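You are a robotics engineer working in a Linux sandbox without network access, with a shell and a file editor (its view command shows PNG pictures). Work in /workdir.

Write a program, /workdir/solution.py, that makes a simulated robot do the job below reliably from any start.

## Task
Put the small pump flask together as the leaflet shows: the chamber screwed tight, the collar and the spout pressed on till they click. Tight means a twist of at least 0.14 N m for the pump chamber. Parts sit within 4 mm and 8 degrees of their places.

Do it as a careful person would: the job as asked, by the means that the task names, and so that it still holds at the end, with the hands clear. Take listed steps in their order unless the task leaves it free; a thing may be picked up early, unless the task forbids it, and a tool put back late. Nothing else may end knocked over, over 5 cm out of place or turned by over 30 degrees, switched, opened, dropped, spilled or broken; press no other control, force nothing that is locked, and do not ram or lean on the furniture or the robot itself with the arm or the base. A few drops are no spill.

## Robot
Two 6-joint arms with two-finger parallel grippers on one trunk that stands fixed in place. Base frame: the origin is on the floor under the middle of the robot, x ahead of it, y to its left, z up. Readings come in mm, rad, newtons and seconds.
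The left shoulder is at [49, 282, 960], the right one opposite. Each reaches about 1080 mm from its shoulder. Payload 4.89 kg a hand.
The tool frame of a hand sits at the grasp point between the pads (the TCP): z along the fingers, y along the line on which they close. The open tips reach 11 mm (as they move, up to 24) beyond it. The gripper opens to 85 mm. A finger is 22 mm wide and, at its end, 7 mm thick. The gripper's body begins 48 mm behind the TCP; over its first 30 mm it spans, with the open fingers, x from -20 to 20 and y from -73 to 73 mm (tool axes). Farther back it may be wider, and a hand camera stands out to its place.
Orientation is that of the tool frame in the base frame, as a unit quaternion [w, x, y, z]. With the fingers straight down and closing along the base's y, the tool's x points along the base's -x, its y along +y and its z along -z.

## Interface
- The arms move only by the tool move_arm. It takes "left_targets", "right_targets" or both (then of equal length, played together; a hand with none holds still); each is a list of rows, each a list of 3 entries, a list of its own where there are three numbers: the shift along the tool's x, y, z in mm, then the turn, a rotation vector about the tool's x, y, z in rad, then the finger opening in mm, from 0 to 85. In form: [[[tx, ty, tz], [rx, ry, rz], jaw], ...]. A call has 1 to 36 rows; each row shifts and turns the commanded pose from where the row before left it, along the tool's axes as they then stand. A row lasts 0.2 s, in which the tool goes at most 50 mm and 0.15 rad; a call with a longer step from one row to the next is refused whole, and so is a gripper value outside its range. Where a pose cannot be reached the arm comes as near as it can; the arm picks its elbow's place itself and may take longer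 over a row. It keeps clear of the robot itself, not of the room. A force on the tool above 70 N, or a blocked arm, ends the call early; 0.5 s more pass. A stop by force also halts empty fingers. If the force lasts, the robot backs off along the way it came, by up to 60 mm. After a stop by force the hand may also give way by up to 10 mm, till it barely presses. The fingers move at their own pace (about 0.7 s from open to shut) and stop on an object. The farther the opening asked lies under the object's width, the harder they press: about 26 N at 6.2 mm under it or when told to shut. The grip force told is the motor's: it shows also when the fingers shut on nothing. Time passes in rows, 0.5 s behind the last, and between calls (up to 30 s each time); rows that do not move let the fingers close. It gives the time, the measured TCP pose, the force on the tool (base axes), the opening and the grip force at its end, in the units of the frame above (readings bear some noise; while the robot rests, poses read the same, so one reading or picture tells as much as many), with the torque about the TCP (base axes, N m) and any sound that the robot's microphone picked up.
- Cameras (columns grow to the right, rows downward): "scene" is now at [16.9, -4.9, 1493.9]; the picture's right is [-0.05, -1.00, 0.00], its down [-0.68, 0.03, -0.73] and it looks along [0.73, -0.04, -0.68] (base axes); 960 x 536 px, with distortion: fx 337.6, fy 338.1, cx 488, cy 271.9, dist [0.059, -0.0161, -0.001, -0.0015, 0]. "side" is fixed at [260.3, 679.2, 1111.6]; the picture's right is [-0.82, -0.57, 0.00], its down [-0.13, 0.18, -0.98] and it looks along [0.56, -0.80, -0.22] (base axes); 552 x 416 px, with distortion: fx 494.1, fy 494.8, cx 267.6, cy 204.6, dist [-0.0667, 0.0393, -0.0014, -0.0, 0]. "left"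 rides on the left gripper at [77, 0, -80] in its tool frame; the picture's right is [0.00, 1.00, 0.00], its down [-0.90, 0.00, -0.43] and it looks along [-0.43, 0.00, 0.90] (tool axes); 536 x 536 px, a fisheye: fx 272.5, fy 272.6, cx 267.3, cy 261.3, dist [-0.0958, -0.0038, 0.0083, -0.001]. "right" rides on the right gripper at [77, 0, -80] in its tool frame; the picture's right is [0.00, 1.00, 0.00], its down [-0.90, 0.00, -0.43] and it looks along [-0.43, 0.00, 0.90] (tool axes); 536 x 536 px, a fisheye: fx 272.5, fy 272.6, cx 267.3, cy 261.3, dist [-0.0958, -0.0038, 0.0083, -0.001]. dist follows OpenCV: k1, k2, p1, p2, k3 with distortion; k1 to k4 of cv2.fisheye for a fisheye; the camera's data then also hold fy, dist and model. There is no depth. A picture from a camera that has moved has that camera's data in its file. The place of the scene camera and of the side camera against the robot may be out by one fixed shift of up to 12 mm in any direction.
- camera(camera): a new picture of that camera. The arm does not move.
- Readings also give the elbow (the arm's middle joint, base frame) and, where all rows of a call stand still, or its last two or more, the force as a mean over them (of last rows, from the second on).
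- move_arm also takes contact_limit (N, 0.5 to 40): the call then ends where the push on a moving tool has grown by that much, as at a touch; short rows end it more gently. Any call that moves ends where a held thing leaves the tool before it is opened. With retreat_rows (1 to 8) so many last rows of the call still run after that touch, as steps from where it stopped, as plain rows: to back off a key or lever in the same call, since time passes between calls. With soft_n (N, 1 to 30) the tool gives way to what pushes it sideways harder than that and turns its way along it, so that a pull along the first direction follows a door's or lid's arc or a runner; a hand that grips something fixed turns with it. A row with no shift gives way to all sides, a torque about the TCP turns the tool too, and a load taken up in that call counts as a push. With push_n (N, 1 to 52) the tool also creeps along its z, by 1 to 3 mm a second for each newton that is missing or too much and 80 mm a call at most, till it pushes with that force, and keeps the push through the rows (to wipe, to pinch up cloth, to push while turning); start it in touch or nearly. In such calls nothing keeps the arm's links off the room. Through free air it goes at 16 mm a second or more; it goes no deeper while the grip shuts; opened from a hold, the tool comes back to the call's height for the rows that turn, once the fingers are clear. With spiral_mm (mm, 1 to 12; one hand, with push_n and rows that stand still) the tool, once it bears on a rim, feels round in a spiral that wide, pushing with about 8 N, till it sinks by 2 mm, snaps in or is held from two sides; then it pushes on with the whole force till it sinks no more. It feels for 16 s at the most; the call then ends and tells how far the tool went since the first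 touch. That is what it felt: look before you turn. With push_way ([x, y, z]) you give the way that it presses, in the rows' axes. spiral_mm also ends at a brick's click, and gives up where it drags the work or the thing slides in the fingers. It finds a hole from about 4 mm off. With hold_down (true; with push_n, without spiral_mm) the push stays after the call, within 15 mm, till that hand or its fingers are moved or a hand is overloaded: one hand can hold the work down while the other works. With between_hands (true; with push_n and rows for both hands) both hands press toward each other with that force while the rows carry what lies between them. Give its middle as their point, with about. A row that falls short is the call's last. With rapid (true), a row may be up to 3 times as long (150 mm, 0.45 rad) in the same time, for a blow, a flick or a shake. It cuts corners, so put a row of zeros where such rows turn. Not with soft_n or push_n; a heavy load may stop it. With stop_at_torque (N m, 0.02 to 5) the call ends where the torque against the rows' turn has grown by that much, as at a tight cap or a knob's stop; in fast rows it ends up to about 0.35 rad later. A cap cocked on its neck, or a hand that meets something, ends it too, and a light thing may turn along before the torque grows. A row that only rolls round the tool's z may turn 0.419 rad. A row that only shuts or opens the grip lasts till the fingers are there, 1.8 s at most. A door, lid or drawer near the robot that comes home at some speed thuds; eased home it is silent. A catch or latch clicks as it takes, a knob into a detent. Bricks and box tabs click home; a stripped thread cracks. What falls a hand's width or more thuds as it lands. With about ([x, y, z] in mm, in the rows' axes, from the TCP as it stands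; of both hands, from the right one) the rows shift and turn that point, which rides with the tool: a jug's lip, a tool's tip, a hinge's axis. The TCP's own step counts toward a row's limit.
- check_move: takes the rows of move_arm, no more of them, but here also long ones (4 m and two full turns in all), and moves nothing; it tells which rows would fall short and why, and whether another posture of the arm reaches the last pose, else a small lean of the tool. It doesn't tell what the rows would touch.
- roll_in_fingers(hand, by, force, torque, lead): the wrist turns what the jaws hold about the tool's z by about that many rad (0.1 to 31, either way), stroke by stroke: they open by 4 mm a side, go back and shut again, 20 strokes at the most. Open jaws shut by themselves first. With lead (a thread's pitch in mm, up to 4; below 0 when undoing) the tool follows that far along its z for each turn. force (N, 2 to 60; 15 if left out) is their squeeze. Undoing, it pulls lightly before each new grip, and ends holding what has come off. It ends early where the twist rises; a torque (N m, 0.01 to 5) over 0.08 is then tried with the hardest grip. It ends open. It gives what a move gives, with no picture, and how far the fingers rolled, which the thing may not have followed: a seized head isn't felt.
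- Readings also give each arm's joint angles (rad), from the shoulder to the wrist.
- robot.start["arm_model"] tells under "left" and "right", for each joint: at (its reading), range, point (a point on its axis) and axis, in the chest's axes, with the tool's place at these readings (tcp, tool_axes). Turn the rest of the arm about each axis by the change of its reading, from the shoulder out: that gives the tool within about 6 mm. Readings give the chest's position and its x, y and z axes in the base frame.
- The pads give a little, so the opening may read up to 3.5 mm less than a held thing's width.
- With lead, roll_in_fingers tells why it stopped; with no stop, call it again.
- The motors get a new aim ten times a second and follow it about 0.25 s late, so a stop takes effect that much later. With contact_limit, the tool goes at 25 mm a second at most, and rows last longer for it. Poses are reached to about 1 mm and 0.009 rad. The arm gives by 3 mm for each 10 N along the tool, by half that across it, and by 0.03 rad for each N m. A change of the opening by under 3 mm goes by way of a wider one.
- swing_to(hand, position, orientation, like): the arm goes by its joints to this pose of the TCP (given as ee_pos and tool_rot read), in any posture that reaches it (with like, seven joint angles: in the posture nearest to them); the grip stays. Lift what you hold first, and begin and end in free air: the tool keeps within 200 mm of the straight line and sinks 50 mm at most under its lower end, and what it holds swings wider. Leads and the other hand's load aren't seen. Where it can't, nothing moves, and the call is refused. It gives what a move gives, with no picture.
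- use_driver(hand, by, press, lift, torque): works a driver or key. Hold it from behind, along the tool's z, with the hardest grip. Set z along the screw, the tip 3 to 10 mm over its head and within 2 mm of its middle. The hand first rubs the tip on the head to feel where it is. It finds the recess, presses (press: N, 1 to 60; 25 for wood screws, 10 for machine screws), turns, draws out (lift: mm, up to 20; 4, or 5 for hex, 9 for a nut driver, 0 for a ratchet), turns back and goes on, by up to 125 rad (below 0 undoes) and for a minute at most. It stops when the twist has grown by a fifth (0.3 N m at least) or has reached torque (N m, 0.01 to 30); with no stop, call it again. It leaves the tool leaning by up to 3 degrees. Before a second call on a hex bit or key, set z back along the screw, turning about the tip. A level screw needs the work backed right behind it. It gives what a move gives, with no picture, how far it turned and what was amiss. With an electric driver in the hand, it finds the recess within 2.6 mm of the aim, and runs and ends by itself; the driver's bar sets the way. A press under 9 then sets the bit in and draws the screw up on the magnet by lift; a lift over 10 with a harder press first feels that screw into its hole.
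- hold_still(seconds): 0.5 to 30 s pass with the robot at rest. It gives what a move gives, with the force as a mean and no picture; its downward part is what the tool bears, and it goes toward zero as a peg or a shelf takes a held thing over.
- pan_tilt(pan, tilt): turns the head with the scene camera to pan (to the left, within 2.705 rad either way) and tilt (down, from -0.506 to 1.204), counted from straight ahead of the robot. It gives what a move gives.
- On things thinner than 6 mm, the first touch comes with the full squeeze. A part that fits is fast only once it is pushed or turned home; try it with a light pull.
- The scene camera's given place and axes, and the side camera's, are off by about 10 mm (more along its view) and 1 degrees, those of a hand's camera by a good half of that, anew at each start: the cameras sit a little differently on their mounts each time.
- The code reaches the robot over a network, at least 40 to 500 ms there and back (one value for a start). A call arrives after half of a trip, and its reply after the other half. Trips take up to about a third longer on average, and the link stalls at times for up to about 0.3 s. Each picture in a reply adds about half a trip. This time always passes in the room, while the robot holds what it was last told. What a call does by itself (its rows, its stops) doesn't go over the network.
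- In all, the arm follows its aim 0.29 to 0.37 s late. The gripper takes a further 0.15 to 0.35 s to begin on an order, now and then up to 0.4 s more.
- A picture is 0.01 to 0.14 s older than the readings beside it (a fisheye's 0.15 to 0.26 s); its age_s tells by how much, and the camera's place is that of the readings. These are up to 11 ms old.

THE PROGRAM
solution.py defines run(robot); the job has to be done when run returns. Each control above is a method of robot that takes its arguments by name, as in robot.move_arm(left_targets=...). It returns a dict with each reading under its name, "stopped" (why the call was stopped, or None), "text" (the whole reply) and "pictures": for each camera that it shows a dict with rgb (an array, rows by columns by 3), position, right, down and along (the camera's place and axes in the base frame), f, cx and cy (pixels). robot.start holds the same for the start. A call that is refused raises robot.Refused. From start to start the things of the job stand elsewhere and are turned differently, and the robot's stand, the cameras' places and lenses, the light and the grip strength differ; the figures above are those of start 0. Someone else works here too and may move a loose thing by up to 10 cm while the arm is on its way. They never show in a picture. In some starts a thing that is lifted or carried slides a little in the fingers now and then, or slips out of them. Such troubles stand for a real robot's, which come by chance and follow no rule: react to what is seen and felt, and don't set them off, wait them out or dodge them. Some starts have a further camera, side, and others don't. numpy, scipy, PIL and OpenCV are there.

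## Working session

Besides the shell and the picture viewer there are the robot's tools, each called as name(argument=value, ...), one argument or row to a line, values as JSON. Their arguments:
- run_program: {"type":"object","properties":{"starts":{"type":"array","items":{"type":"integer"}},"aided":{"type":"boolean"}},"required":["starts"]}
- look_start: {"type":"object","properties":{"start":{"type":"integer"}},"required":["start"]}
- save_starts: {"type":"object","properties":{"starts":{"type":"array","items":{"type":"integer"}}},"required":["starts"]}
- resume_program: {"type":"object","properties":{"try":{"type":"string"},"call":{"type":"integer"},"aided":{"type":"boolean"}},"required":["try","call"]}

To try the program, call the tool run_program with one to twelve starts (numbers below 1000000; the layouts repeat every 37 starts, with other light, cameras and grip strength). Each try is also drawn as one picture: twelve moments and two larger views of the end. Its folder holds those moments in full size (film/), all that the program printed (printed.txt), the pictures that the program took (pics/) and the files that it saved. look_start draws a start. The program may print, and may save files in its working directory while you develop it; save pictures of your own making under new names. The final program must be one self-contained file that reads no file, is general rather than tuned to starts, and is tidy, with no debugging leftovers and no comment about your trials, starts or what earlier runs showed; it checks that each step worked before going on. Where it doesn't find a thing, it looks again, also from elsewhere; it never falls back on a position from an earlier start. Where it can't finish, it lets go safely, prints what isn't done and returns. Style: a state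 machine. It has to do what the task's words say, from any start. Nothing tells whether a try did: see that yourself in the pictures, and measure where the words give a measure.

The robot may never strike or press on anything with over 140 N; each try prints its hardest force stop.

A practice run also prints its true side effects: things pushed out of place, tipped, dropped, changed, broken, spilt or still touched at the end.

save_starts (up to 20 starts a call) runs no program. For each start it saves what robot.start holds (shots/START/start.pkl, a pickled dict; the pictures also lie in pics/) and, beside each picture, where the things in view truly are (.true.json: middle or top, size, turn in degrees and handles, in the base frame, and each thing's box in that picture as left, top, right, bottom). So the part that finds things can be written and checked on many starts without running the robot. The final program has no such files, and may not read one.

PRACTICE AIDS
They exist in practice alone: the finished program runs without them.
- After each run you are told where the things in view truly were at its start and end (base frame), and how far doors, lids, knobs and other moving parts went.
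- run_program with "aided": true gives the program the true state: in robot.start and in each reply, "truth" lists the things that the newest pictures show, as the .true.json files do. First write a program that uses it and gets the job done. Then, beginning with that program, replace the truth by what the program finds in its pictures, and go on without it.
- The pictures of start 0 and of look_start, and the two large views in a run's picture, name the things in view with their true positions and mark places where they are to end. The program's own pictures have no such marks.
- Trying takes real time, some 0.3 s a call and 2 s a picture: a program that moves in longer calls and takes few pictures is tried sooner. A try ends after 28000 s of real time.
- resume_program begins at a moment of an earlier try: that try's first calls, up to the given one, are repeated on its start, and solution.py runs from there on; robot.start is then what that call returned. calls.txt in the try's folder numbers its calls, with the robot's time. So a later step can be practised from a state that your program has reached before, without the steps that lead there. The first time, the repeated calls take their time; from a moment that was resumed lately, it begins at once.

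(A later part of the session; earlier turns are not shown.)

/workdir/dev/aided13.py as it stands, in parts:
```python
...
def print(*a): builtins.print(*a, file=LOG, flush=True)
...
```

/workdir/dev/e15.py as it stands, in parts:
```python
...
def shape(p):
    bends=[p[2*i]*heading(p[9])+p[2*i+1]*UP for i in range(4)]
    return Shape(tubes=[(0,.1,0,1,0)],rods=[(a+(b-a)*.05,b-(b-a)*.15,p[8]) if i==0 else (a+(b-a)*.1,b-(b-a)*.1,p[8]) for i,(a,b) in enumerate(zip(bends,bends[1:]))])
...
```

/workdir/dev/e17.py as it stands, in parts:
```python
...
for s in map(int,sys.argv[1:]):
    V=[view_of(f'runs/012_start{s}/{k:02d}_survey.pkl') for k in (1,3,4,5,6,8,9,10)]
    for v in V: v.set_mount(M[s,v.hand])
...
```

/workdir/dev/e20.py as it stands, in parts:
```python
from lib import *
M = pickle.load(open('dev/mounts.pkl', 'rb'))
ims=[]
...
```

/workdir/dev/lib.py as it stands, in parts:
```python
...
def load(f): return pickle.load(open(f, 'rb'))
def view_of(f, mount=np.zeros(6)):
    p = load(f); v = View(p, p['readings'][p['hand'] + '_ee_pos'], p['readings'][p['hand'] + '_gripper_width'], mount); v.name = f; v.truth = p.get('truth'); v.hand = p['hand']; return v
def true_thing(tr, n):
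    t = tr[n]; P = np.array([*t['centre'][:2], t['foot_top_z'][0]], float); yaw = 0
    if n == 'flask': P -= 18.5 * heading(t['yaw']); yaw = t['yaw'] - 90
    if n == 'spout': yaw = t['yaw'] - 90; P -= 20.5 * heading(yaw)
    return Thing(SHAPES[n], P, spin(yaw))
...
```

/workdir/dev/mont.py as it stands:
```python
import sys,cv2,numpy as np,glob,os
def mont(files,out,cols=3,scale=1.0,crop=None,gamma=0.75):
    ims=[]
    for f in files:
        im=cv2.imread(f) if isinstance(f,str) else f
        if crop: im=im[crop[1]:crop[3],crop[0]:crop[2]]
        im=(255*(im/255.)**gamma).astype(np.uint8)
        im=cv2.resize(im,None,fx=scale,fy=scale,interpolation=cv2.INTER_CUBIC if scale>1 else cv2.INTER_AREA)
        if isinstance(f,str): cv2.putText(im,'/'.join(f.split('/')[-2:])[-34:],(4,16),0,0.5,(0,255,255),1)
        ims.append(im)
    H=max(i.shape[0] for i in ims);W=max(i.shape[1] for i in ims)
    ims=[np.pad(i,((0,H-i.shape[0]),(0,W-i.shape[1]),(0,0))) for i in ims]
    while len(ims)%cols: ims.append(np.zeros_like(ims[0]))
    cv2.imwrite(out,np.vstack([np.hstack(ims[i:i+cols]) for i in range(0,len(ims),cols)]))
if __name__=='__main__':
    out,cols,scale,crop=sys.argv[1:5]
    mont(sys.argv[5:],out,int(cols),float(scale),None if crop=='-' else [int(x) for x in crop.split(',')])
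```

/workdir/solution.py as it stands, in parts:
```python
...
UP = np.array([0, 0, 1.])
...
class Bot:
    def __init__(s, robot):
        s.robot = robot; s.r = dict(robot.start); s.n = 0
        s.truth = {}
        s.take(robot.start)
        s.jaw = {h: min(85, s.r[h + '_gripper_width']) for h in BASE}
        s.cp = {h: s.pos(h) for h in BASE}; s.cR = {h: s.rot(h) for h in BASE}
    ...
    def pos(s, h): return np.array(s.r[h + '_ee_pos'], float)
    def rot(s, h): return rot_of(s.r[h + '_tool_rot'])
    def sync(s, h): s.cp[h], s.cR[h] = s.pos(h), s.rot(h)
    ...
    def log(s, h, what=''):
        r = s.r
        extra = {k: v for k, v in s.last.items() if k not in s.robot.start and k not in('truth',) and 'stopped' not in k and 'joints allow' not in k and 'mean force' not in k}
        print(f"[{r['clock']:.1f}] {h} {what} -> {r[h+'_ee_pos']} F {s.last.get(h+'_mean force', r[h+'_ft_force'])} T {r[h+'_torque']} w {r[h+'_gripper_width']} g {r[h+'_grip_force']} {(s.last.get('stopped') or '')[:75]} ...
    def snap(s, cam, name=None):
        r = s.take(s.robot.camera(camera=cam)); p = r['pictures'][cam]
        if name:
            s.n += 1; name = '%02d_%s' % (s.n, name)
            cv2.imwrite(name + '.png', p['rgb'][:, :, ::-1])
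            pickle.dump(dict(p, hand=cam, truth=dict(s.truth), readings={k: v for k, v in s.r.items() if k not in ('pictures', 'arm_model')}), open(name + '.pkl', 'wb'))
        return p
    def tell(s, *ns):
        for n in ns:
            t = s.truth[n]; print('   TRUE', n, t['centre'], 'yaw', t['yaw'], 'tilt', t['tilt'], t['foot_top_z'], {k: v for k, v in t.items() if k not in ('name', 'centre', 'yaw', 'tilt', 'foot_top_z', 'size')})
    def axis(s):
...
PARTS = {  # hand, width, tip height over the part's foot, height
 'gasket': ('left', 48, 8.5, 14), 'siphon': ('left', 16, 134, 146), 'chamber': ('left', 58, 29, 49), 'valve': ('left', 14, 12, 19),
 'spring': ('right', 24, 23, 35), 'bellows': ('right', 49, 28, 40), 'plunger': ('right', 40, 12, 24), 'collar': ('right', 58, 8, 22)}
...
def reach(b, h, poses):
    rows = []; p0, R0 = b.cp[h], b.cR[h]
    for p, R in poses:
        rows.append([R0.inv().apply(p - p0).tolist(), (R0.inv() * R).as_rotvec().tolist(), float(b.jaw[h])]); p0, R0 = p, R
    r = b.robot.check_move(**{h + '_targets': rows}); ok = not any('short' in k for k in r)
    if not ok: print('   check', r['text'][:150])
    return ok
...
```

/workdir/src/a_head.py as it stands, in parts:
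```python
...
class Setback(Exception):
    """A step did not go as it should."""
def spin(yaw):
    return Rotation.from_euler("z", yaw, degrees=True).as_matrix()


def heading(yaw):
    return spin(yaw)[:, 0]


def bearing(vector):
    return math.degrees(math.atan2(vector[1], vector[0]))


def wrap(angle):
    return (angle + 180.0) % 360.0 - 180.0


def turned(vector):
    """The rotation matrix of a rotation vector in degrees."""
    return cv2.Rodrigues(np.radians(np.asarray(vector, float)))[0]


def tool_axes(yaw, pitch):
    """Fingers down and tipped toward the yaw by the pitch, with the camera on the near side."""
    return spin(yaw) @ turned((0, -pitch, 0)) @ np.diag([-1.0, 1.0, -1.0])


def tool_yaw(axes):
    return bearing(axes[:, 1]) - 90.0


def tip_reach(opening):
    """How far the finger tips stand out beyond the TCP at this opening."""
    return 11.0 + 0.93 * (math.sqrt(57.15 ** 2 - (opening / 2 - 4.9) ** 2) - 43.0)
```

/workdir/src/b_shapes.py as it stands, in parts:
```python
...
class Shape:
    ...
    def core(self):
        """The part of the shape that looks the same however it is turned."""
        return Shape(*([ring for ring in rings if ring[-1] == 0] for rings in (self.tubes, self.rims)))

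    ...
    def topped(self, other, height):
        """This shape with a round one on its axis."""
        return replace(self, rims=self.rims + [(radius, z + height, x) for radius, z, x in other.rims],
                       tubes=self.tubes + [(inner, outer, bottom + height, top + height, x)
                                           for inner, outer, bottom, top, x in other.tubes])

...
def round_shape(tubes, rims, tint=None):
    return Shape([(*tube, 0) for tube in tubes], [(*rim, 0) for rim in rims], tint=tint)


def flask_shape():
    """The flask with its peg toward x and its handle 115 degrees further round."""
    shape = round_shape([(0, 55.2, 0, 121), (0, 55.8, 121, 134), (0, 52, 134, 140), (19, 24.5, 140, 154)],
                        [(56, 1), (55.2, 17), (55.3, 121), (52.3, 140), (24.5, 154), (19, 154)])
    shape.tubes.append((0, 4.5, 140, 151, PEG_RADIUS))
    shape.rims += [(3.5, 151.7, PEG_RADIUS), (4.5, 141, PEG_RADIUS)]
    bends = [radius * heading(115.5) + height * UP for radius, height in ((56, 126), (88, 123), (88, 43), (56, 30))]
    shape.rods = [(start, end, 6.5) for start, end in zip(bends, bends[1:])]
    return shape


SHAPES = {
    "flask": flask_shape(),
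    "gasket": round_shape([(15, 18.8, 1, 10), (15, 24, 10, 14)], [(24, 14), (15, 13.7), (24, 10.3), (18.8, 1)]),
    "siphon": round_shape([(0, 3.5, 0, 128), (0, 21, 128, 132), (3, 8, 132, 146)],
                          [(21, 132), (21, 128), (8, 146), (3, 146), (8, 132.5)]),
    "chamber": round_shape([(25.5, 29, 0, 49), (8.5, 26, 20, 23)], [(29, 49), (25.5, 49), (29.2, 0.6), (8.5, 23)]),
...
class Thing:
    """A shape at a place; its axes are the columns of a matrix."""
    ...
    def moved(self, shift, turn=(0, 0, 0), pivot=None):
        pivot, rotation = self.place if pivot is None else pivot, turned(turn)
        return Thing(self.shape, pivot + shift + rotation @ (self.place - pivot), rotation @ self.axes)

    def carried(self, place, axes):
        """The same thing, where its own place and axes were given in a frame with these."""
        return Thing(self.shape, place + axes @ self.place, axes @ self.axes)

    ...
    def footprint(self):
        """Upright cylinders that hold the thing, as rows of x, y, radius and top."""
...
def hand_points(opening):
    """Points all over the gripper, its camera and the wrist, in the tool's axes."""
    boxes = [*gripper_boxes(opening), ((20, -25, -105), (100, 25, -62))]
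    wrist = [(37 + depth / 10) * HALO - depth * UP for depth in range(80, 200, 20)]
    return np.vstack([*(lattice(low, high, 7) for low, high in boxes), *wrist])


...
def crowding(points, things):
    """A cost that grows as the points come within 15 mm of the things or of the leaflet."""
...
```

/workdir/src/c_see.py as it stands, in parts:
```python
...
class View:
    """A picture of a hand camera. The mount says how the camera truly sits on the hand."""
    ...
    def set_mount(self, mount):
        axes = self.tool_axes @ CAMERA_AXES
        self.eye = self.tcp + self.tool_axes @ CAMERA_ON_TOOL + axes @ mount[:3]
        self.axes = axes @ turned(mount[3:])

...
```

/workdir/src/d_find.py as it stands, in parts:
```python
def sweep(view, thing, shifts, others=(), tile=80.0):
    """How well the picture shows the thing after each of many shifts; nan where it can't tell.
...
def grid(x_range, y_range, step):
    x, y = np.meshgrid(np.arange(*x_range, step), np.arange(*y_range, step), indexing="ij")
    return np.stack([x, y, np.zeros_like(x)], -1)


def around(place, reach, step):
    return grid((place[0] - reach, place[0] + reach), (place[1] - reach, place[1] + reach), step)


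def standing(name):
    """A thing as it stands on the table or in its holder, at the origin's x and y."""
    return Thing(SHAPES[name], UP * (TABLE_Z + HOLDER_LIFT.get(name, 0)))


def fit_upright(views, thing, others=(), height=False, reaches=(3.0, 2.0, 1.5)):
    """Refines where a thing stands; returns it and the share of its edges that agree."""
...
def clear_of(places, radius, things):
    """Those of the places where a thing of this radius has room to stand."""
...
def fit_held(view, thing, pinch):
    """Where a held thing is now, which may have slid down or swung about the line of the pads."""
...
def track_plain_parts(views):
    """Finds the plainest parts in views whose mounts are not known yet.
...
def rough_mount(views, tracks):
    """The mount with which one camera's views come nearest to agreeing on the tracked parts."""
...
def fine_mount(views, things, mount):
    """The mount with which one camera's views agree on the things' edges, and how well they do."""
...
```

View /workdir/v/a.png

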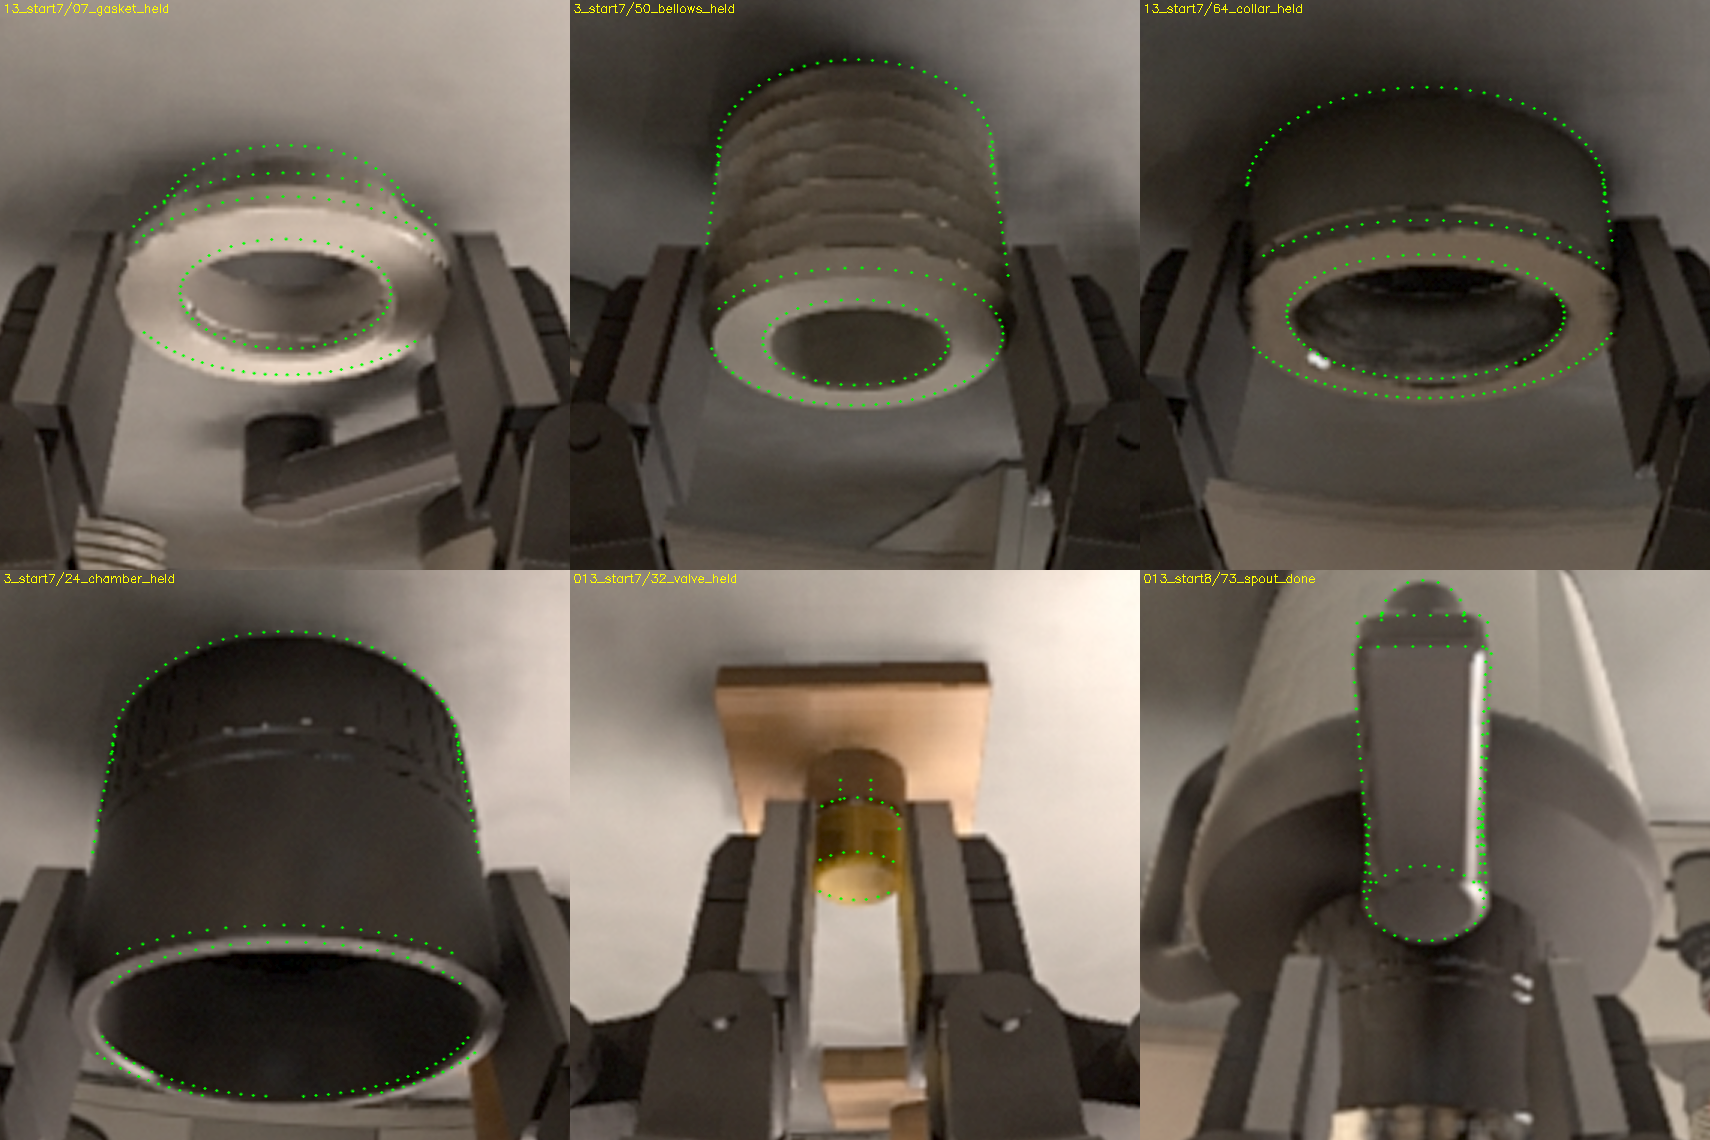

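```bash
cd /workdir; cat > dev/e23.py <<'E'
from lib import *
M = pickle.load(open('dev/mounts.pkl', 'rb'))
peg=round_shape([(0, 4.5, 0, 11)], [(3.5, 11.7), (4.5, 1)])
for s in range(1,9):
    v=view_of(sorted(glob.glob(f'runs/013_start{s}/*_spout_done.pkl'))[-1]); F=true_thing(v.truth,'flask'); S=true_thing(v.truth,'spout'); d=F.own(S.place)
    o='%d socket r %.1f at %.1f'%(s,np.hypot(*d[:2]),bearing(d))
    V=[view_of(f'runs/012_start{s}/{k:02d}_survey.pkl') for k in (1,3,4,5,6,8,9,10)]
    for v in V: v.set_mount(M[s,v.hand])
    F=true_thing(V[-1].truth,'flask'); c,_=fit_upright(V,Thing(F.shape.core,F.place,F.axes))
    p,a=fit_upright(V,Thing(peg,c.place+c.axes@(43.5,0,140)),[c]); d=c.own(p.place)
    h,_=fit_upright(V,Thing(replace(c.shape,rods=F.shape.rods),c.place,c.axes))
    o+=' | peg r %.1f at %.1f a%.2f handle %.1f'%(np.hypot(*d[:2]),bearing(d),a,115.5+wrap(h.yaw-F.yaw))
    v=view_of(sorted(glob.glob(f'runs/013_start{s}/*_spout_high.pkl'))[-1]); v.set_mount(M[s,v.hand]); F=true_thing(v.truth,'flask'); S=true_thing(v.truth,'spout')
    c,_=fit_upright([v],Thing(F.shape.core.topped(SHAPES['chamber'],143).topped(SHAPES['collar'],192),F.place,F.axes),[S]); p,a=fit_upright([v],Thing(peg,c.place+c.axes@(43.5,0,140)),[c,S]); d=c.own(p.place)
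    h,_=fit_upright([v],Thing(replace(c.shape,rods=F.shape.rods),c.place,c.axes),[S])
    print(o+' | high peg r %.1f at %.1f a%.2f handle %.1f'%(np.hypot(*d[:2]),bearing(d),a,115.5+wrap(h.yaw-F.yaw)))
E
export OMP_NUM_THREADS=1; python dev/e23.py
```

```text
1 socket r 43.0 at 0.8 | peg r 43.9 at 0.7 a0.52 handle 115.9 | high peg r 43.5 at -0.0 a0.00 handle 115.3
2 socket r 43.6 at -0.1 | peg r 43.8 at 0.8 a0.45 handle 116.3 | high peg r 43.5 at 0.0 a0.00 handle 116.0
3 socket r 43.4 at 0.9 | peg r 43.2 at 0.4 a0.65 handle 115.6 | high peg r 43.5 at 0.0 a0.00 handle 115.1
4 socket r 43.5 at 0.1 | peg r 43.7 at -0.3 a0.53 handle 115.6 | high peg r 43.5 at 0.0 a0.00 handle 113.7
5 socket r 43.6 at 0.6 | peg r 43.6 at 1.1 a0.54 handle 115.6 | high peg r 43.5 at -0.0 a0.00 handle 115.3
6 socket r 42.6 at 0.7 | peg r 43.8 at 0.7 a0.54 handle 116.6 | high peg r 43.5 at -0.0 a0.00 handle 114.6
7 socket r 43.2 at 0.9 | peg r 43.5 at 0.8 a0.71 handle 116.1 | high peg r 43.5 at -0.0 a0.00 handle 114.1
8 socket r 42.8 at 0.3 | peg r 43.6 at 1.1 a0.55 handle 115.8 | high peg r 43.5 at -0.0 a0.00 handle 114.0
```

```bash
cd /workdir; sed -i 's/heading(115.5)/heading(115)/' src/b_shapes.py; cat > src/e_arm.py <<'E'

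# --------------------------------------------------------------------------------------
# Moving

class Arm:
    """One arm with its hand and camera. Its load is the held thing, in the tool's axes."""

    def __init__(self, robot, side):
        self.robot, self.side = robot, side
        self.mirror = 1 if side == "left" else -1
        self.base = np.array([60.0, 420.0 * self.mirror, 0.0])
        self.mount, self.calibrated = np.zeros(6), False
        self.jaw, self.load, self.clicked, self.parked = WIDE_OPEN, None, False, False
        self.read(robot.start)

    def read(self, reply):
        w, x, y, z = reply[f"{self.side}_tool_rot"]
        self.axes = Rotation.from_quat([x, y, z, w]).as_matrix()
        self.tcp = np.array(reply[f"{self.side}_ee_pos"], float)
        self.force = np.array(reply.get(f"{self.side}_mean force", reply[f"{self.side}_ft_force"]), float)
        self.torque = np.array(reply[f"{self.side}_torque"], float)
        self.opening = reply[f"{self.side}_gripper_width"]
        self.clicked |= any(sound in str(reply.get("heard")) for sound in ("snap", "click"))
        if self.load is not None and self.opening < 6:
            self.load = None
            raise Setback("it slipped out of the fingers")

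    @property
    def held(self):
        return self.load.carried(self.tcp, self.axes)

    def hold(self, thing):
        self.load = thing.carried(-self.tcp @ self.axes, self.axes.T)

    def ahead(self, place):
        """The yaw in which the arm points when it reaches for a place."""
        return bearing(place - self.base)

    def pose(self, x, y, z, yaw, pitch):
        """A pose that is given for the left hand, as this hand takes it."""
        return np.array([x, y * self.mirror, z], float), tool_axes(yaw * self.mirror, pitch)

    def twist(self, axis):
        """The torque on the tool about an upright axis, in N m."""
        return self.torque[2] + np.cross((self.tcp - axis) / 1000, self.force)[2]

    def look(self):
        reply = self.robot.camera(camera=self.side)
        self.read(reply)
        return View(reply["pictures"][self.side], self.tcp, self.opening, self.mount)

    def line(self, place, axes, step):
        """Poses on the straight way to a pose. The wrist never turns through the side where it has its stop."""
        middle = -25.0 * self.mirror
        yaws = np.array([middle + wrap(tool_yaw(one) - middle) for one in (self.axes, axes)])
        first = spin(-yaws[0]) @ self.axes
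        tipping = Rotation.from_matrix(spin(-yaws[1]) @ axes @ first.T).as_rotvec(degrees=True)
        turn = np.ptp(yaws) + np.linalg.norm(tipping)
        count = math.ceil(max(np.linalg.norm(place - self.tcp) / step, turn / 8, 1))
        return [(self.tcp + share * (place - self.tcp),
                 spin(np.interp(share, (0, 1), yaws)) @ turned(share * tipping) @ first)
                for share in np.arange(1, count + 1) / count]

    def rows(self, poses):
        return [[((place - start) @ before).tolist(), Rotation.from_matrix(before.T @ axes).as_rotvec().tolist(),
                 float(self.jaw)] for (start, before), (place, axes) in zip([(self.tcp, self.axes), *poses], poses)]

    def follow(self, poses, **options):
        """Goes through the poses; tells whether one of the stops asked for in the options came first."""
        self.parked = False
        rows = self.rows(poses)
        for first in range(0, len(rows), 36):
            reply = self.robot.move_arm(**{f"{self.side}_targets": rows[first:first + 36]}, **options)
            self.read(reply)
            if "left the tool" in str(reply["stopped"]):
                self.load = None
                raise Setback("it slipped out of the fingers")
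            if reply["stopped"] and not options:
                raise Setback("the arm was stopped on its way")
            if reply["stopped"]:
                return True
        return False

    def move(self, place, axes=None, step=30.0, rest=0, **options):
        poses = self.line(place, self.axes if axes is None else axes, step)
        return self.follow(poses + poses[-1:] * rest, **options)

    def creep(self, place, axes=None, step=5.0):
        """Goes to a pose near things, ready to stop at a touch."""
        if self.move(place, axes, step, rest=2, contact_limit=5):
            raise Setback("the hand met something on its way")
        if np.linalg.norm(self.tcp - place) > 5:
            raise Setback("the arm fell short")

    def stay(self, **options):
        return self.move(self.tcp, rest=2, **options)

    def can_reach(self, poses):
        reply = self.robot.check_move(**{f"{self.side}_targets": self.rows(poses)})
        return not any("fall short" in key for key in reply)

    def grip(self):
        self.jaw = 0.0
        self.stay()

    def let_go(self, opening):
        """Takes back what the hand presses with, and opens it."""
        if self.force[2] > 2:
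            self.move(self.tcp + 0.45 * self.force[2] * UP, step=2)
        self.load, self.jaw = None, min(opening, WIDE_OPEN)
        self.stay()

E
cat > src/f_job.py <<'E'

# --------------------------------------------------------------------------------------
# The job

class Job:
    """The state machine. Each state is a method that does one step and returns the next state."""
    MOST_SETBACKS = 7

    def __init__(self, robot):
        self.robot = robot
        self.arms = [Arm(robot, "right"), Arm(robot, "left")]
        self.arm = self.arms[0]
        self.to_do = list(PARTS)
        self.flask_shape = SHAPES["flask"]
        self.things, self.holders = {}, {}
        self.setbacks, self.fruitless_surveys = [], 0
        self.taken_from = self.released_at = None

    def run(self):
        state = self.survey
        while state:
            try:
                state = state()
            except (Setback, self.robot.Refused) as trouble:
                self.setbacks.append(str(trouble))
                print(f"{self.part.name}: {trouble}" if self.to_do else trouble)
                if state in (self.give_up, self.finish):
                    break
                state = self.recover if len(self.setbacks) <= self.MOST_SETBACKS else self.give_up
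        print("Not fitted: " + ", ".join(part.name for part in self.to_do) if self.to_do else "The flask is together.")

    # What is known

    @property
    def part(self):
        return self.to_do[0]

    @property
    def flask(self):
        return self.things["flask"]

    def known(self, but=""):
        return [thing for group in (self.things, self.holders) for name, thing in group.items() if name != but]

    def in_front(self, but):
        """The known things that are tall enough to hide another."""
        return [thing for thing in self.known(but) if thing.shape.height > 35]

    def note(self, name, thing):
        self.things[name] = thing
        if name in HOLDER_LIFT:
            self.holders[name] = Thing(SHAPES[name + " holder"], thing.place - HOLDER_LIFT[name] * UP)

    def find(self, name, views, places):
        thing = Thing(self.flask_shape, TABLE_Z * UP) if name == "flask" else standing(name)
        places = clear_of(places, thing.shape.radius, self.known(name))
        found, score = search(views, thing, places, self.in_front(name)) if len(places) else (None, 0)
        if score > LEAST_SCORE[name]:
            self.note(name, found)

    def confirm(self, name, view, keep_yaw=False):
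        """Finds a thing again near where it was, and returns how far that is from there."""
        before = self.things[name]
        thing = Thing(before.shape.core, before.place, before.axes) if keep_yaw else before
        others = self.in_front(name) + ([self.arm.held] if self.arm.load else [])
        found, score = search([view], thing, around(thing.place, 30, 1.5), others)
        if score < LEAST_SCORE[name]:
            del self.things[name]
            raise Setback(f"the {name} is not where it was")
        self.note(name, replace(found, shape=before.shape))
        return np.linalg.norm(found.place - before.place)

    def confirm_load(self, view):
        arm = self.arm
        pinch = arm.tcp + (tip_reach(self.part.width) - 6) * arm.axes[:, 2]
        arm.hold(fit_held(view, arm.held, pinch)[0])

    def destination(self, height):
        """The part over its place on the flask, with its foot at this height above the flask's."""
        outward = PEG_RADIUS if self.part.name == "spout" else 0.0
        return Thing(SHAPES[self.part.name], self.flask.place + self.flask.axes @ (outward, 0, height), self.flask.axes)

    # Ways through the air

    def clear_height(self):
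        """The height at which the lowest point of a hand or its load passes over everything."""
        tops = [thing.footprint()[:, 3].max() for thing in self.known(self.part.name if self.arm.load else "")]
        return max(*tops, TABLE_Z + self.flask_shape.height, TABLE_Z + 160) + HEADROOM

    def travel(self, place, axes):
        """Rises over everything, then goes to the pose, or over it if it lies lower."""
        arm = self.arm
        height = self.clear_height() + max(25.0, arm.tcp[2] - arm.held.place[2] if arm.load else 0.0)
        if arm.tcp[2] < height - 5:
            arm.move(np.append(arm.tcp[:2], height), step=20)
        arm.move(np.append(place[:2], max(place[2], height)), axes, rest=2)

    def park(self):
        if not self.arm.parked:
            self.travel(*self.arm.pose(*PARKING))
            self.arm.parked = True

    def use(self, arm):
        """Gets the other arm out of this one's way."""
        for self.arm in self.arms:
            if self.arm is not arm:
                self.park()
        self.arm = arm

    def grasps(self, arm):
        """The poses in which a hand can take the part, each with a cost, the cheapest first."""
        part, thing = self.part, self.things[self.part.name]
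        pinch, ahead = thing.place + (part.bite + 4) * UP, arm.ahead(thing.place)
        yaws = ahead + np.arange(-120, 121, 15)
        if not thing.shape.is_round:
            pinch, yaws = pinch + 4 * thing.axes[:, 0], [thing.yaw + 180]
        hand, options = hand_points(part.width + 14), []
        for yaw in yaws:
            axes = tool_axes(yaw, PITCH)
            place = pinch - (tip_reach(part.width) - 4) * axes[:, 2]
            strain = abs(wrap(yaw - ahead)) / 10 + np.linalg.norm(place[:2] - arm.base[:2]) / 20
            options.append((crowding(place + hand @ axes.T, self.known(part.name)) + strain, place, axes))
        return sorted(options, key=lambda option: option[0])

    def choose_grasp(self):
        """Takes the hand that suits the part best, and returns the best pose within its reach."""
        options = {arm: self.grasps(arm) for arm in self.arms}
        for arm in sorted(self.arms, key=lambda arm: options[arm][0][0] - 3 * (arm is self.arm)):
            self.use(arm)
            for _, place, axes in options[arm][:8]:
                if arm.can_reach([(np.append(place[:2], self.clear_height() + 25), axes), (place, axes)]):
                    return place, axes
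        raise Setback("neither hand reaches it")

    def pose_over(self, height, aside=(0, 0, 0)):
        """The tool's pose that holds the part upright over its place, or aside of it in the flask's axes."""
        arm, goal = self.arm, self.destination(height)
        lean = np.cross(arm.held.axes[:, 2], UP)
        axes = turned(np.degrees(lean)) @ arm.axes
        if goal.shape.is_round:
            axes = spin(arm.ahead(goal.place) - tool_yaw(axes)) @ axes
        else:
            axes = spin(goal.yaw - bearing(axes @ arm.load.axes[:, 0])) @ axes
        return goal.place + goal.axes @ aside - axes @ arm.load.place, axes

    # The states

    def survey(self):
        """Looks over the table from several sides and finds the flask and the parts."""
        lookouts, views = LOOKOUTS[self.fruitless_surveys % len(LOOKOUTS)], {}
        for arm in [self.arm] if self.arm.load else self.arms:
            self.use(arm)
            arm.jaw, views[arm] = 0.0 if arm.load else WIDE_OPEN, []
            for lookout in lookouts:
                self.travel(*arm.pose(*lookout))
                views[arm].append(arm.look())
        every_view = sum(views.values(), [])
        wanted = ["flask"] + [part.name for part in self.to_do if not self.arm.load]
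        for name in wanted:
            self.things.pop(name, None)
        self.fruitless_surveys += 1
        if not all(arm.calibrated for arm in views):
            self.calibrate(views)
        for name in LEAST_SCORE:
            if name in wanted and name not in self.things:
                self.find(name, every_view, grid(TABLE_X, TABLE_Y, 2 + SHAPES[name].radius / 30))
        for name in ("flask", self.part.name):
            if name in wanted and name not in self.things:
                raise Setback(f"the {name} is nowhere to be seen")
        self.fruitless_surveys = 0
        return self.carry if self.arm.load else self.approach

    def calibrate(self, views):
        """Finds how the cameras sit on the hands, from the flask and the plainest parts."""
        every_view = sum(views.values(), [])
        for view in every_view:
            view.set_mount(np.zeros(6))
        tracks = track_plain_parts(every_view)
        for arm in views:
            arm.mount = rough_mount(views[arm], tracks)
        self.find("flask", every_view, grid(TABLE_X, TABLE_Y, 4))
        for name, track in tracks.items():
            if track:
                self.find(name, every_view, around(np.median([seen.place for seen in track.values()], 0), 30, 2.5))
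        for arm in views:
            arm.mount, agreement = fine_mount(views[arm], self.things, arm.mount)
            arm.calibrated = agreement > 0.45
        if not all(arm.calibrated for arm in views):
            raise Setback("the views of a hand camera do not agree")

    def approach(self):
        """Comes down over the part, and looks at it on the way to see that it is still there."""
        name = self.part.name
        if name not in self.things:
            return self.survey
        place, axes = self.choose_grasp()
        arm = self.arm
        arm.jaw = self.part.width + 14
        self.travel(place, axes)
        view = arm.look()
        changes = [self.confirm(name, view)]
        if np.isfinite(sweep(view, self.flask, np.zeros((1, 3)))[0]):
            changes.append(self.confirm("flask", view))
        if max(changes) > 5:
            raise Setback("things have moved")
        place, axes = self.choose_grasp()
        if arm is not self.arm:
            return self.approach
        self.travel(place, axes)
        arm.creep(place + 55 * UP, axes)
        before = self.things[name]
        if self.confirm(name, arm.look()) > 5 or abs(wrap(self.things[name].yaw - before.yaw)) > 10:
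            raise Setback("it has moved")
        after = self.things[name]
        turn = after.axes @ before.axes.T
        self.taken_from = after.place + turn @ (place - before.place), turn @ axes
        return self.grasp

    def grasp(self):
        """Takes the part and lifts it out."""
        arm, part, (place, axes) = self.arm, self.part, self.taken_from
        arm.creep(place + 30 * UP, axes)
        arm.creep(place, axes, step=3)
        self.close_on(self.things[part.name], ())
        del self.things[part.name]
        arm.move(arm.tcp + 15 * UP, step=3)
        arm.move(arm.tcp + 45 * UP, step=10)
        return self.carry

    def close_on(self, thing, others):
        """Shuts the fingers on a thing, and sees how it sits between them."""
        arm = self.arm
        arm.grip()
        if abs(arm.opening - self.part.width) > 3:
            raise Setback("the fingers did not get hold of it")
        view = arm.look()
        if thing.shape.is_round:
            thing = search([view], thing, around(thing.place, 6, 1), others)[0]
        arm.hold(fit_upright([view], thing, others)[0])

    def carry(self):
        """Brings the part high over the flask, and sees where the flask and the part are."""
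        aside = (0, 35, 0) if self.part.name == "spout" else (0, 0, 0)
        self.travel(*self.pose_over(self.clear_height() - TABLE_Z, aside))
        view = self.arm.look()
        self.confirm_load(view)
        if self.confirm("flask", view) > 5:
            raise Setback("the flask has moved")
        return self.aim

    def aim(self):
        """Lowers the part to just over its place, and lines it up from a close look."""
        arm, height = self.arm, self.part.entry + 6
        aside = (15, 0, 0) if self.part.name == "spout" else (0, 0, 0)
        self.travel(*self.pose_over(height, aside))
        arm.creep(*self.pose_over(height, aside))
        arm.creep(*self.pose_over(height), step=2)
        view = arm.look()
        self.confirm_load(view)
        if self.confirm("flask", view, keep_yaw=True) > 3:
            raise Setback("the flask has moved")
        arm.creep(*self.pose_over(height - 3), step=1)
        return self.insert

    def insert(self):
        """Lowers the part till it bears, and feels for the opening if that is too high."""
        arm, part = self.arm, self.part

        def gap():
            return arm.held.place[2] - TABLE_Z - part.bears

        arm.clicked = False
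        if not arm.move(*self.pose_over(part.bears - 9), step=1.2, contact_limit=4):
            raise Setback("it found nothing to sit on")
        must_click = part.fastening == "click"
        if not arm.clicked and (gap() > 2.5 or must_click):
            arm.stay(push_n=14 if must_click else 7, spiral_mm=3, push_way=(-UP @ arm.axes).tolist())
        if not (must_click and arm.clicked):
            if gap() > 3:
                raise Setback("it did not go in")
            if must_click and not arm.move(arm.tcp + 20 * UP, step=1, contact_limit=3):
                raise Setback("it did not click")
        return self.screw if part.fastening == "screw" else self.release

    def screw(self):
        """Turns the chamber home stroke by stroke, pressing on it so that the flask stays put."""
        arm, opening = self.arm, self.part.width + 9
        arm.let_go(opening)
        axis, place, axes = self.flask.place, arm.tcp, arm.axes

        def arc(start, end, height, step):
            return [(axis + spin(angle) @ (place - axis) + height * UP, spin(angle) @ axes)
                    for angle in np.linspace(start, end, math.ceil(abs(end - start) / step) + 1)[1:]]

        for stroke in range(12):
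            sunk = min(stroke * THREAD_PITCH * STROKE / 360, self.part.bears - self.part.seat)
            arm.follow(arc(wrap(tool_yaw(arm.axes) - tool_yaw(axes)), STROKE / 2 + 0.1, -sunk, 8))
            arm.grip()
            if abs(arm.opening - self.part.width) > 3:
                raise Setback("the fingers did not get hold of it")
            if arm.follow(arc(STROKE / 2, -STROKE / 2, -sunk - 5.5, 5), stop_at_torque=0.14) and self.tighten(axis):
                return self.release
            arm.let_go(opening)
        raise Setback("it does not come tight")

    def tighten(self, axis):
        """Turns on in small steps till the twist is there; tells whether it came."""
        arm = self.arm
        arm.move(arm.tcp - 4 * UP, step=2)
        for _ in range(8):
            arm.move(axis + spin(-2) @ (arm.tcp - axis) - 0.6 * UP, spin(-2) @ arm.axes, rest=2)
            if arm.twist(axis) > TIGHT_TWIST:
                return True
        return False

    def release(self):
        arm = self.arm
        arm.let_go(self.part.width + 9)
        self.released_at = arm.tcp, arm.axes
        arm.move(arm.tcp + 50 * UP, step=8, rest=2)
        return self.check

    def check(self):
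        """Sees that the part has stayed in its place, and goes on to the next."""
        part, view = self.part, self.arm.look()
        seated = self.destination(part.seat)
        core = Thing(self.flask_shape.core, self.flask.place)
        self.note("flask", self.flask.moved(fit_upright([view], core, [seated])[0].place - core.place))
        seated = self.destination(part.seat)
        found, score = search([view], seated, around(seated.place, 10, 1), [self.flask])
        if score < LEAST_SCORE[part.name]:
            raise Setback("it is not on the flask")
        if np.linalg.norm(found.place - seated.place) > 3 or abs(wrap(found.yaw - seated.yaw)) > 6:
            return self.reseat
        if seated.shape.is_round:
            self.flask_shape = self.flask_shape.topped(seated.shape, part.seat)
            self.note("flask", replace(self.flask, shape=self.flask_shape))
        self.to_do.pop(0)
        self.setbacks = []
        return self.approach if self.to_do else self.finish

    def reseat(self):
        """Takes hold of a part that sits amiss, to fit it once more."""
        self.setbacks.append("it sits amiss")
        print(f"{self.part.name}: it sits amiss")
        if len(self.setbacks) > self.MOST_SETBACKS:
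            return self.give_up
        self.arm.creep(*self.released_at, step=3)
        self.close_on(self.destination(self.part.bears), [self.flask])
        return self.insert

    def recover(self):
        """Gets the hand out of where it is, to look again."""
        arm = self.arm
        if arm.load is None:
            arm.let_go(max(arm.opening, self.part.width) + 9)
        if arm.move(arm.tcp + 45 * UP, step=3, contact_limit=8) and arm.load:
            return self.release
        return self.carry if arm.load and "flask" in self.things else self.survey

    def give_up(self):
        """Puts down what the hand holds where it came from."""
        arm = self.arm
        if arm.load:
            place, axes = self.taken_from
            self.travel(place, axes)
            arm.move(place - 5 * UP, axes, step=4, contact_limit=4)
        arm.let_go(arm.opening + 9)
        return self.finish

    def finish(self):
        self.park()


def run(robot):
    Job(robot).run()
E
cat > dev/wrap.py <<'E'


# ======================================== development wrapper
import builtins, pickle, time, traceback
LOG = open('log.txt', 'w')
np.set_printoptions(precision=1, suppress=True, linewidth=250)
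def log(*a): builtins.print(*a, file=LOG, flush=True)
class Proxy:
    def __init__(s, robot):
        s.r = robot; s.Refused = robot.Refused; s.truth = {}; s.n = 0; s.calls = 0; s.job = None; s.state = ''; s.clock = 0; s.start = s.take(dict(robot.start))
    def take(s, r):
        for x in r.pop('truth', None) or []:
            k = x['name'].split()[-1]; o = s.truth.get(k)
            if k in SHAPES:
                if o and s.job and s.job.to_do and not (k == s.job.part.name and s.state not in ('survey', 'approach')) and (np.linalg.norm(np.subtract(o['centre'], x['centre'])) > 8 or abs(o['tilt'] - x['tilt']) > 5):
                    log('NOTE [%.0f] MOVED' % r['clock'], k, o['centre'], o['yaw'], '->', x['centre'], x['yaw'], x['tilt'])
                s.truth[k] = x
        s.clock = r.get('clock', s.clock); return r
    def true(s, n):
        t = s.truth[n]; P = np.array([*t['centre'][:2], t['foot_top_z'][0]], float); yaw = 0
        if n == 'flask': P -= 18.5 * heading(t['yaw']); yaw = t['yaw'] - 90
        if n == 'spout': yaw = t['yaw'] - 90; P -= 20.5 * heading(yaw)
        return P, yaw, t['tilt']
    def move_arm(s, **k):
        s.calls += 1; r = s.take(s.r.move_arm(**k)); h = 'left' if 'left_targets' in k else 'right'
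        extra = {a: b for a, b in r.items() if a == 'heard' or 'reach' in a or 'went' in a}
        w, x, y, z = r[h + '_tool_rot']; A = Rotation.from_quat([x, y, z, w]).as_matrix()
        log(f"  #{s.calls} [{r['clock']:.0f}] {h[0]} {len(k[h+'_targets'])}r", ','.join(a[:7] for a in k if 'targ' not in a), r[h + '_ee_pos'], 'y%.0f p%.0f' % (tool_yaw(A), math.degrees(math.acos(min(1, -A[2, 2])))), 'F', np.array(r.get(h + '_mean force', r[h + '_ft_force'])), 'Tz', r[h + '_torque'][2], 'w', r[h + '_gripper_width'], (r['stopped'] or '').split('): ')[-1][:40], extra or '')
        return r
    def check_move(s, **k):
        s.calls += 1; r = s.r.check_move(**k)
        if any('short' in a for a in r): log('  #%d check' % s.calls, r['text'][:110].replace('\n', ' '))
        return r
    def hold_still(s, **k): s.calls += 1; return s.take(s.r.hold_still(**k))
    def camera(s, camera):
        s.calls += 1; r = s.take(s.r.camera(camera=camera)); s.n += 1; j = s.job
        name = '%03d_%s_%s' % (s.n, j.part.name, s.state); log('  #%d pic' % s.calls, name)
        pickle.dump(dict(r['pictures'][camera], hand=camera, truth=dict(s.truth), mount=j.arm.mount, readings={k: v for k, v in r.items() if k != 'pictures'}), open(name + '.pkl', 'wb'))
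        return r
def traced(name):
    f = getattr(Job, name)
    def g(j, *a):
        p = j.robot; p.state = name; part = j.part.name if j.to_do else ''; log('==', name, part); t0 = time.process_time()
        try: return f(j, *a)
        finally:
            out = []
            for n, t in [*j.things.items(), *([(part, j.arm.held)] if j.arm.load else [])]:
                if name == 'survey' or n in ('flask', part):
                    if n in p.truth:
                        P, yaw, tilt = p.true(n); out.append('%s err %s%s%s' % (n, t.place - P, '' if t.shape.is_round else ' y%.0f' % wrap(t.yaw - yaw), ' tilt %d' % tilt if tilt else ''))
                    else: out.append('%s at %s y%.0f' % (n, t.place, t.yaw))
            if name == 'check' and part in p.truth: out.append('TRUE %s %s flask yaw %s' % (p.true(part)[0] - p.true('flask')[0], p.truth[part]['tilt'], p.truth['flask']['yaw']))
            if name in ('survey', 'approach', 'grasp', 'carry', 'aim', 'check'): log('   ->', *out, 'cpu %.0f' % (time.process_time() - t0))
            if name == 'survey': log('   mounts', *[a.mount for a in j.arms])
    setattr(Job, name, g)
for _n in 'survey approach grasp carry aim insert screw release check reseat recover give_up finish set_upright'.split():
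    if hasattr(Job, _n): traced(_n)
_search = search
def search(views, thing, places, others=()):
    f, sc = _search(views, thing, places, others)
    if sys._getframe(1).f_code.co_name in ('find', 'confirm', 'check', 'find_fallen'): log('     seek', [n for n in SHAPES if SHAPES[n].tubes[0] == thing.shape.tubes[0]][0], '%.2f' % sc, f.place, 'y%.0f' % f.yaw)
    return f, sc
import sys
def print(*a):
    log('NOTE', *a)
    if str(a[0]).startswith(('Not', 'The flask is')): builtins.print(*a)
def run(robot):
    p = Proxy(robot); p.job = Job(p)
    try: p.job.run()
    except Exception: log('NOTE CRASH', traceback.format_exc()); raise
E
cat > build.sh <<'E'
#!/bin/bash
cd /workdir
python - "$1" <<'P'
import sys,glob,re
s='\n\n\n'.join(open(f).read().strip('\n') for f in sorted(glob.glob('src/*.py')))+'\n'
open('dev/final.py','w').write(s)
open('solution.py','w').write(s+(open('dev/wrap.py').read() if sys.argv[1]=='dev' else ''))
P
python -m py_compile solution.py && wc -l solution.py; python -m pyflakes dev/final.py 2>/dev/null; awk 'length>120{print FILENAME": "FNR" too long"}' dev/final.py
E
chmod +x build.sh; ./build.sh dev
```

```text
1184 solution.py
dev/final.py: 548 too long
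```

run_program(
  starts=[7],
  aided=true,
)

```text
start 7: the program crashed; ended at 6 s after 3 calls; force stops 0; side effects: none; picture: runs/014_start7/film.png
truly, at the start (base frame, mm): small pump flask middle [899.0, -6.0, 817.0], turned -101.0 degrees; neck gasket middle [718.0, 8.0, 747.0], turned -108.0 degrees; short siphon middle [895.0, 232.0, 827.0], turned -102.0 degrees; air valve middle [712.0, 250.0, 756.0], turned -102.0 degrees; pump spring middle [729.0, -109.0, 757.0], turned -97.0 degrees; pump bellows middle [847.0, -149.0, 760.0], turned -73.0 degrees; red plunger middle [769.0, -209.0, 752.0], turned -71.0 degrees; pump chamber middle [899.0, 130.0, 764.0], turned -84.0 degrees; top collar middle [938.0, -197.0, 751.0], turned -85.0 degrees; flask spout middle [782.0, -12.0, 751.0], turned -168.0 degrees; wooden valve holder middle [712.0, 250.0, 748.0], turned -102.0 degrees
truly, at the end (base frame, mm): small pump flask middle [899.0, -6.0, 817.0], turned -101.0 degrees; neck gasket middle [718.0, 8.0, 747.0], turned -108.0 degrees; short siphon middle [895.0, 232.0, 827.0], turned -102.0 degrees; air valve middle [712.0, 250.0, 756.0], turned -102.0 degrees; pump spring middle [729.0, -109.0, 757.0], turned -97.0 degrees; pump bellows middle [847.0, -149.0, 760.0], turned -73.0 degrees; red plunger middle [769.0, -209.0, 752.0], turned -71.0 degrees; pump chamber middle [899.0, 130.0, 764.0], turned -84.0 degrees; top collar middle [938.0, -197.0, 751.0], turned -85.0 degrees; flask spout middle [782.0, -12.0, 751.0], turned -168.0 degrees; wooden valve holder middle [712.0, 250.0, 748.0], turned -102.0 degrees; new seal middle [780.0, 440.0, 744.0], turned 180.0 degrees; black thumb nut middle [745.0, 530.0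, 747.0], turned 180.0 degrees; wooden siphon holder middle [895.0, 232.0, 770.0], turned -102.0 degrees
Traceback (most recent call last):
  File "solution.py", line 1183, in run
    try: p.job.run()
         ~~~~~~~~~^^
  File "solution.py", line 761, in run
    state = state()
  File "solution.py", line 1158, in g
    try: return f(j, *a)
                ~^^^^^^^
  File "solution.py", line 894, in survey
    views[arm].append(arm.look())
                      ~~~~~~~~^^
  File "solution.py", line 675, in look
    self.read(reply)
    ~~~~~~~~~^^^^^^^
  File "solution.py", line 643, in read
    w, x, y, z = reply[f"{self.side}_tool_rot"]
                 ~~~~~^^^^^^^^^^^^^^^^^^^^^^^^^
KeyError: 'right_tool_rot'
```

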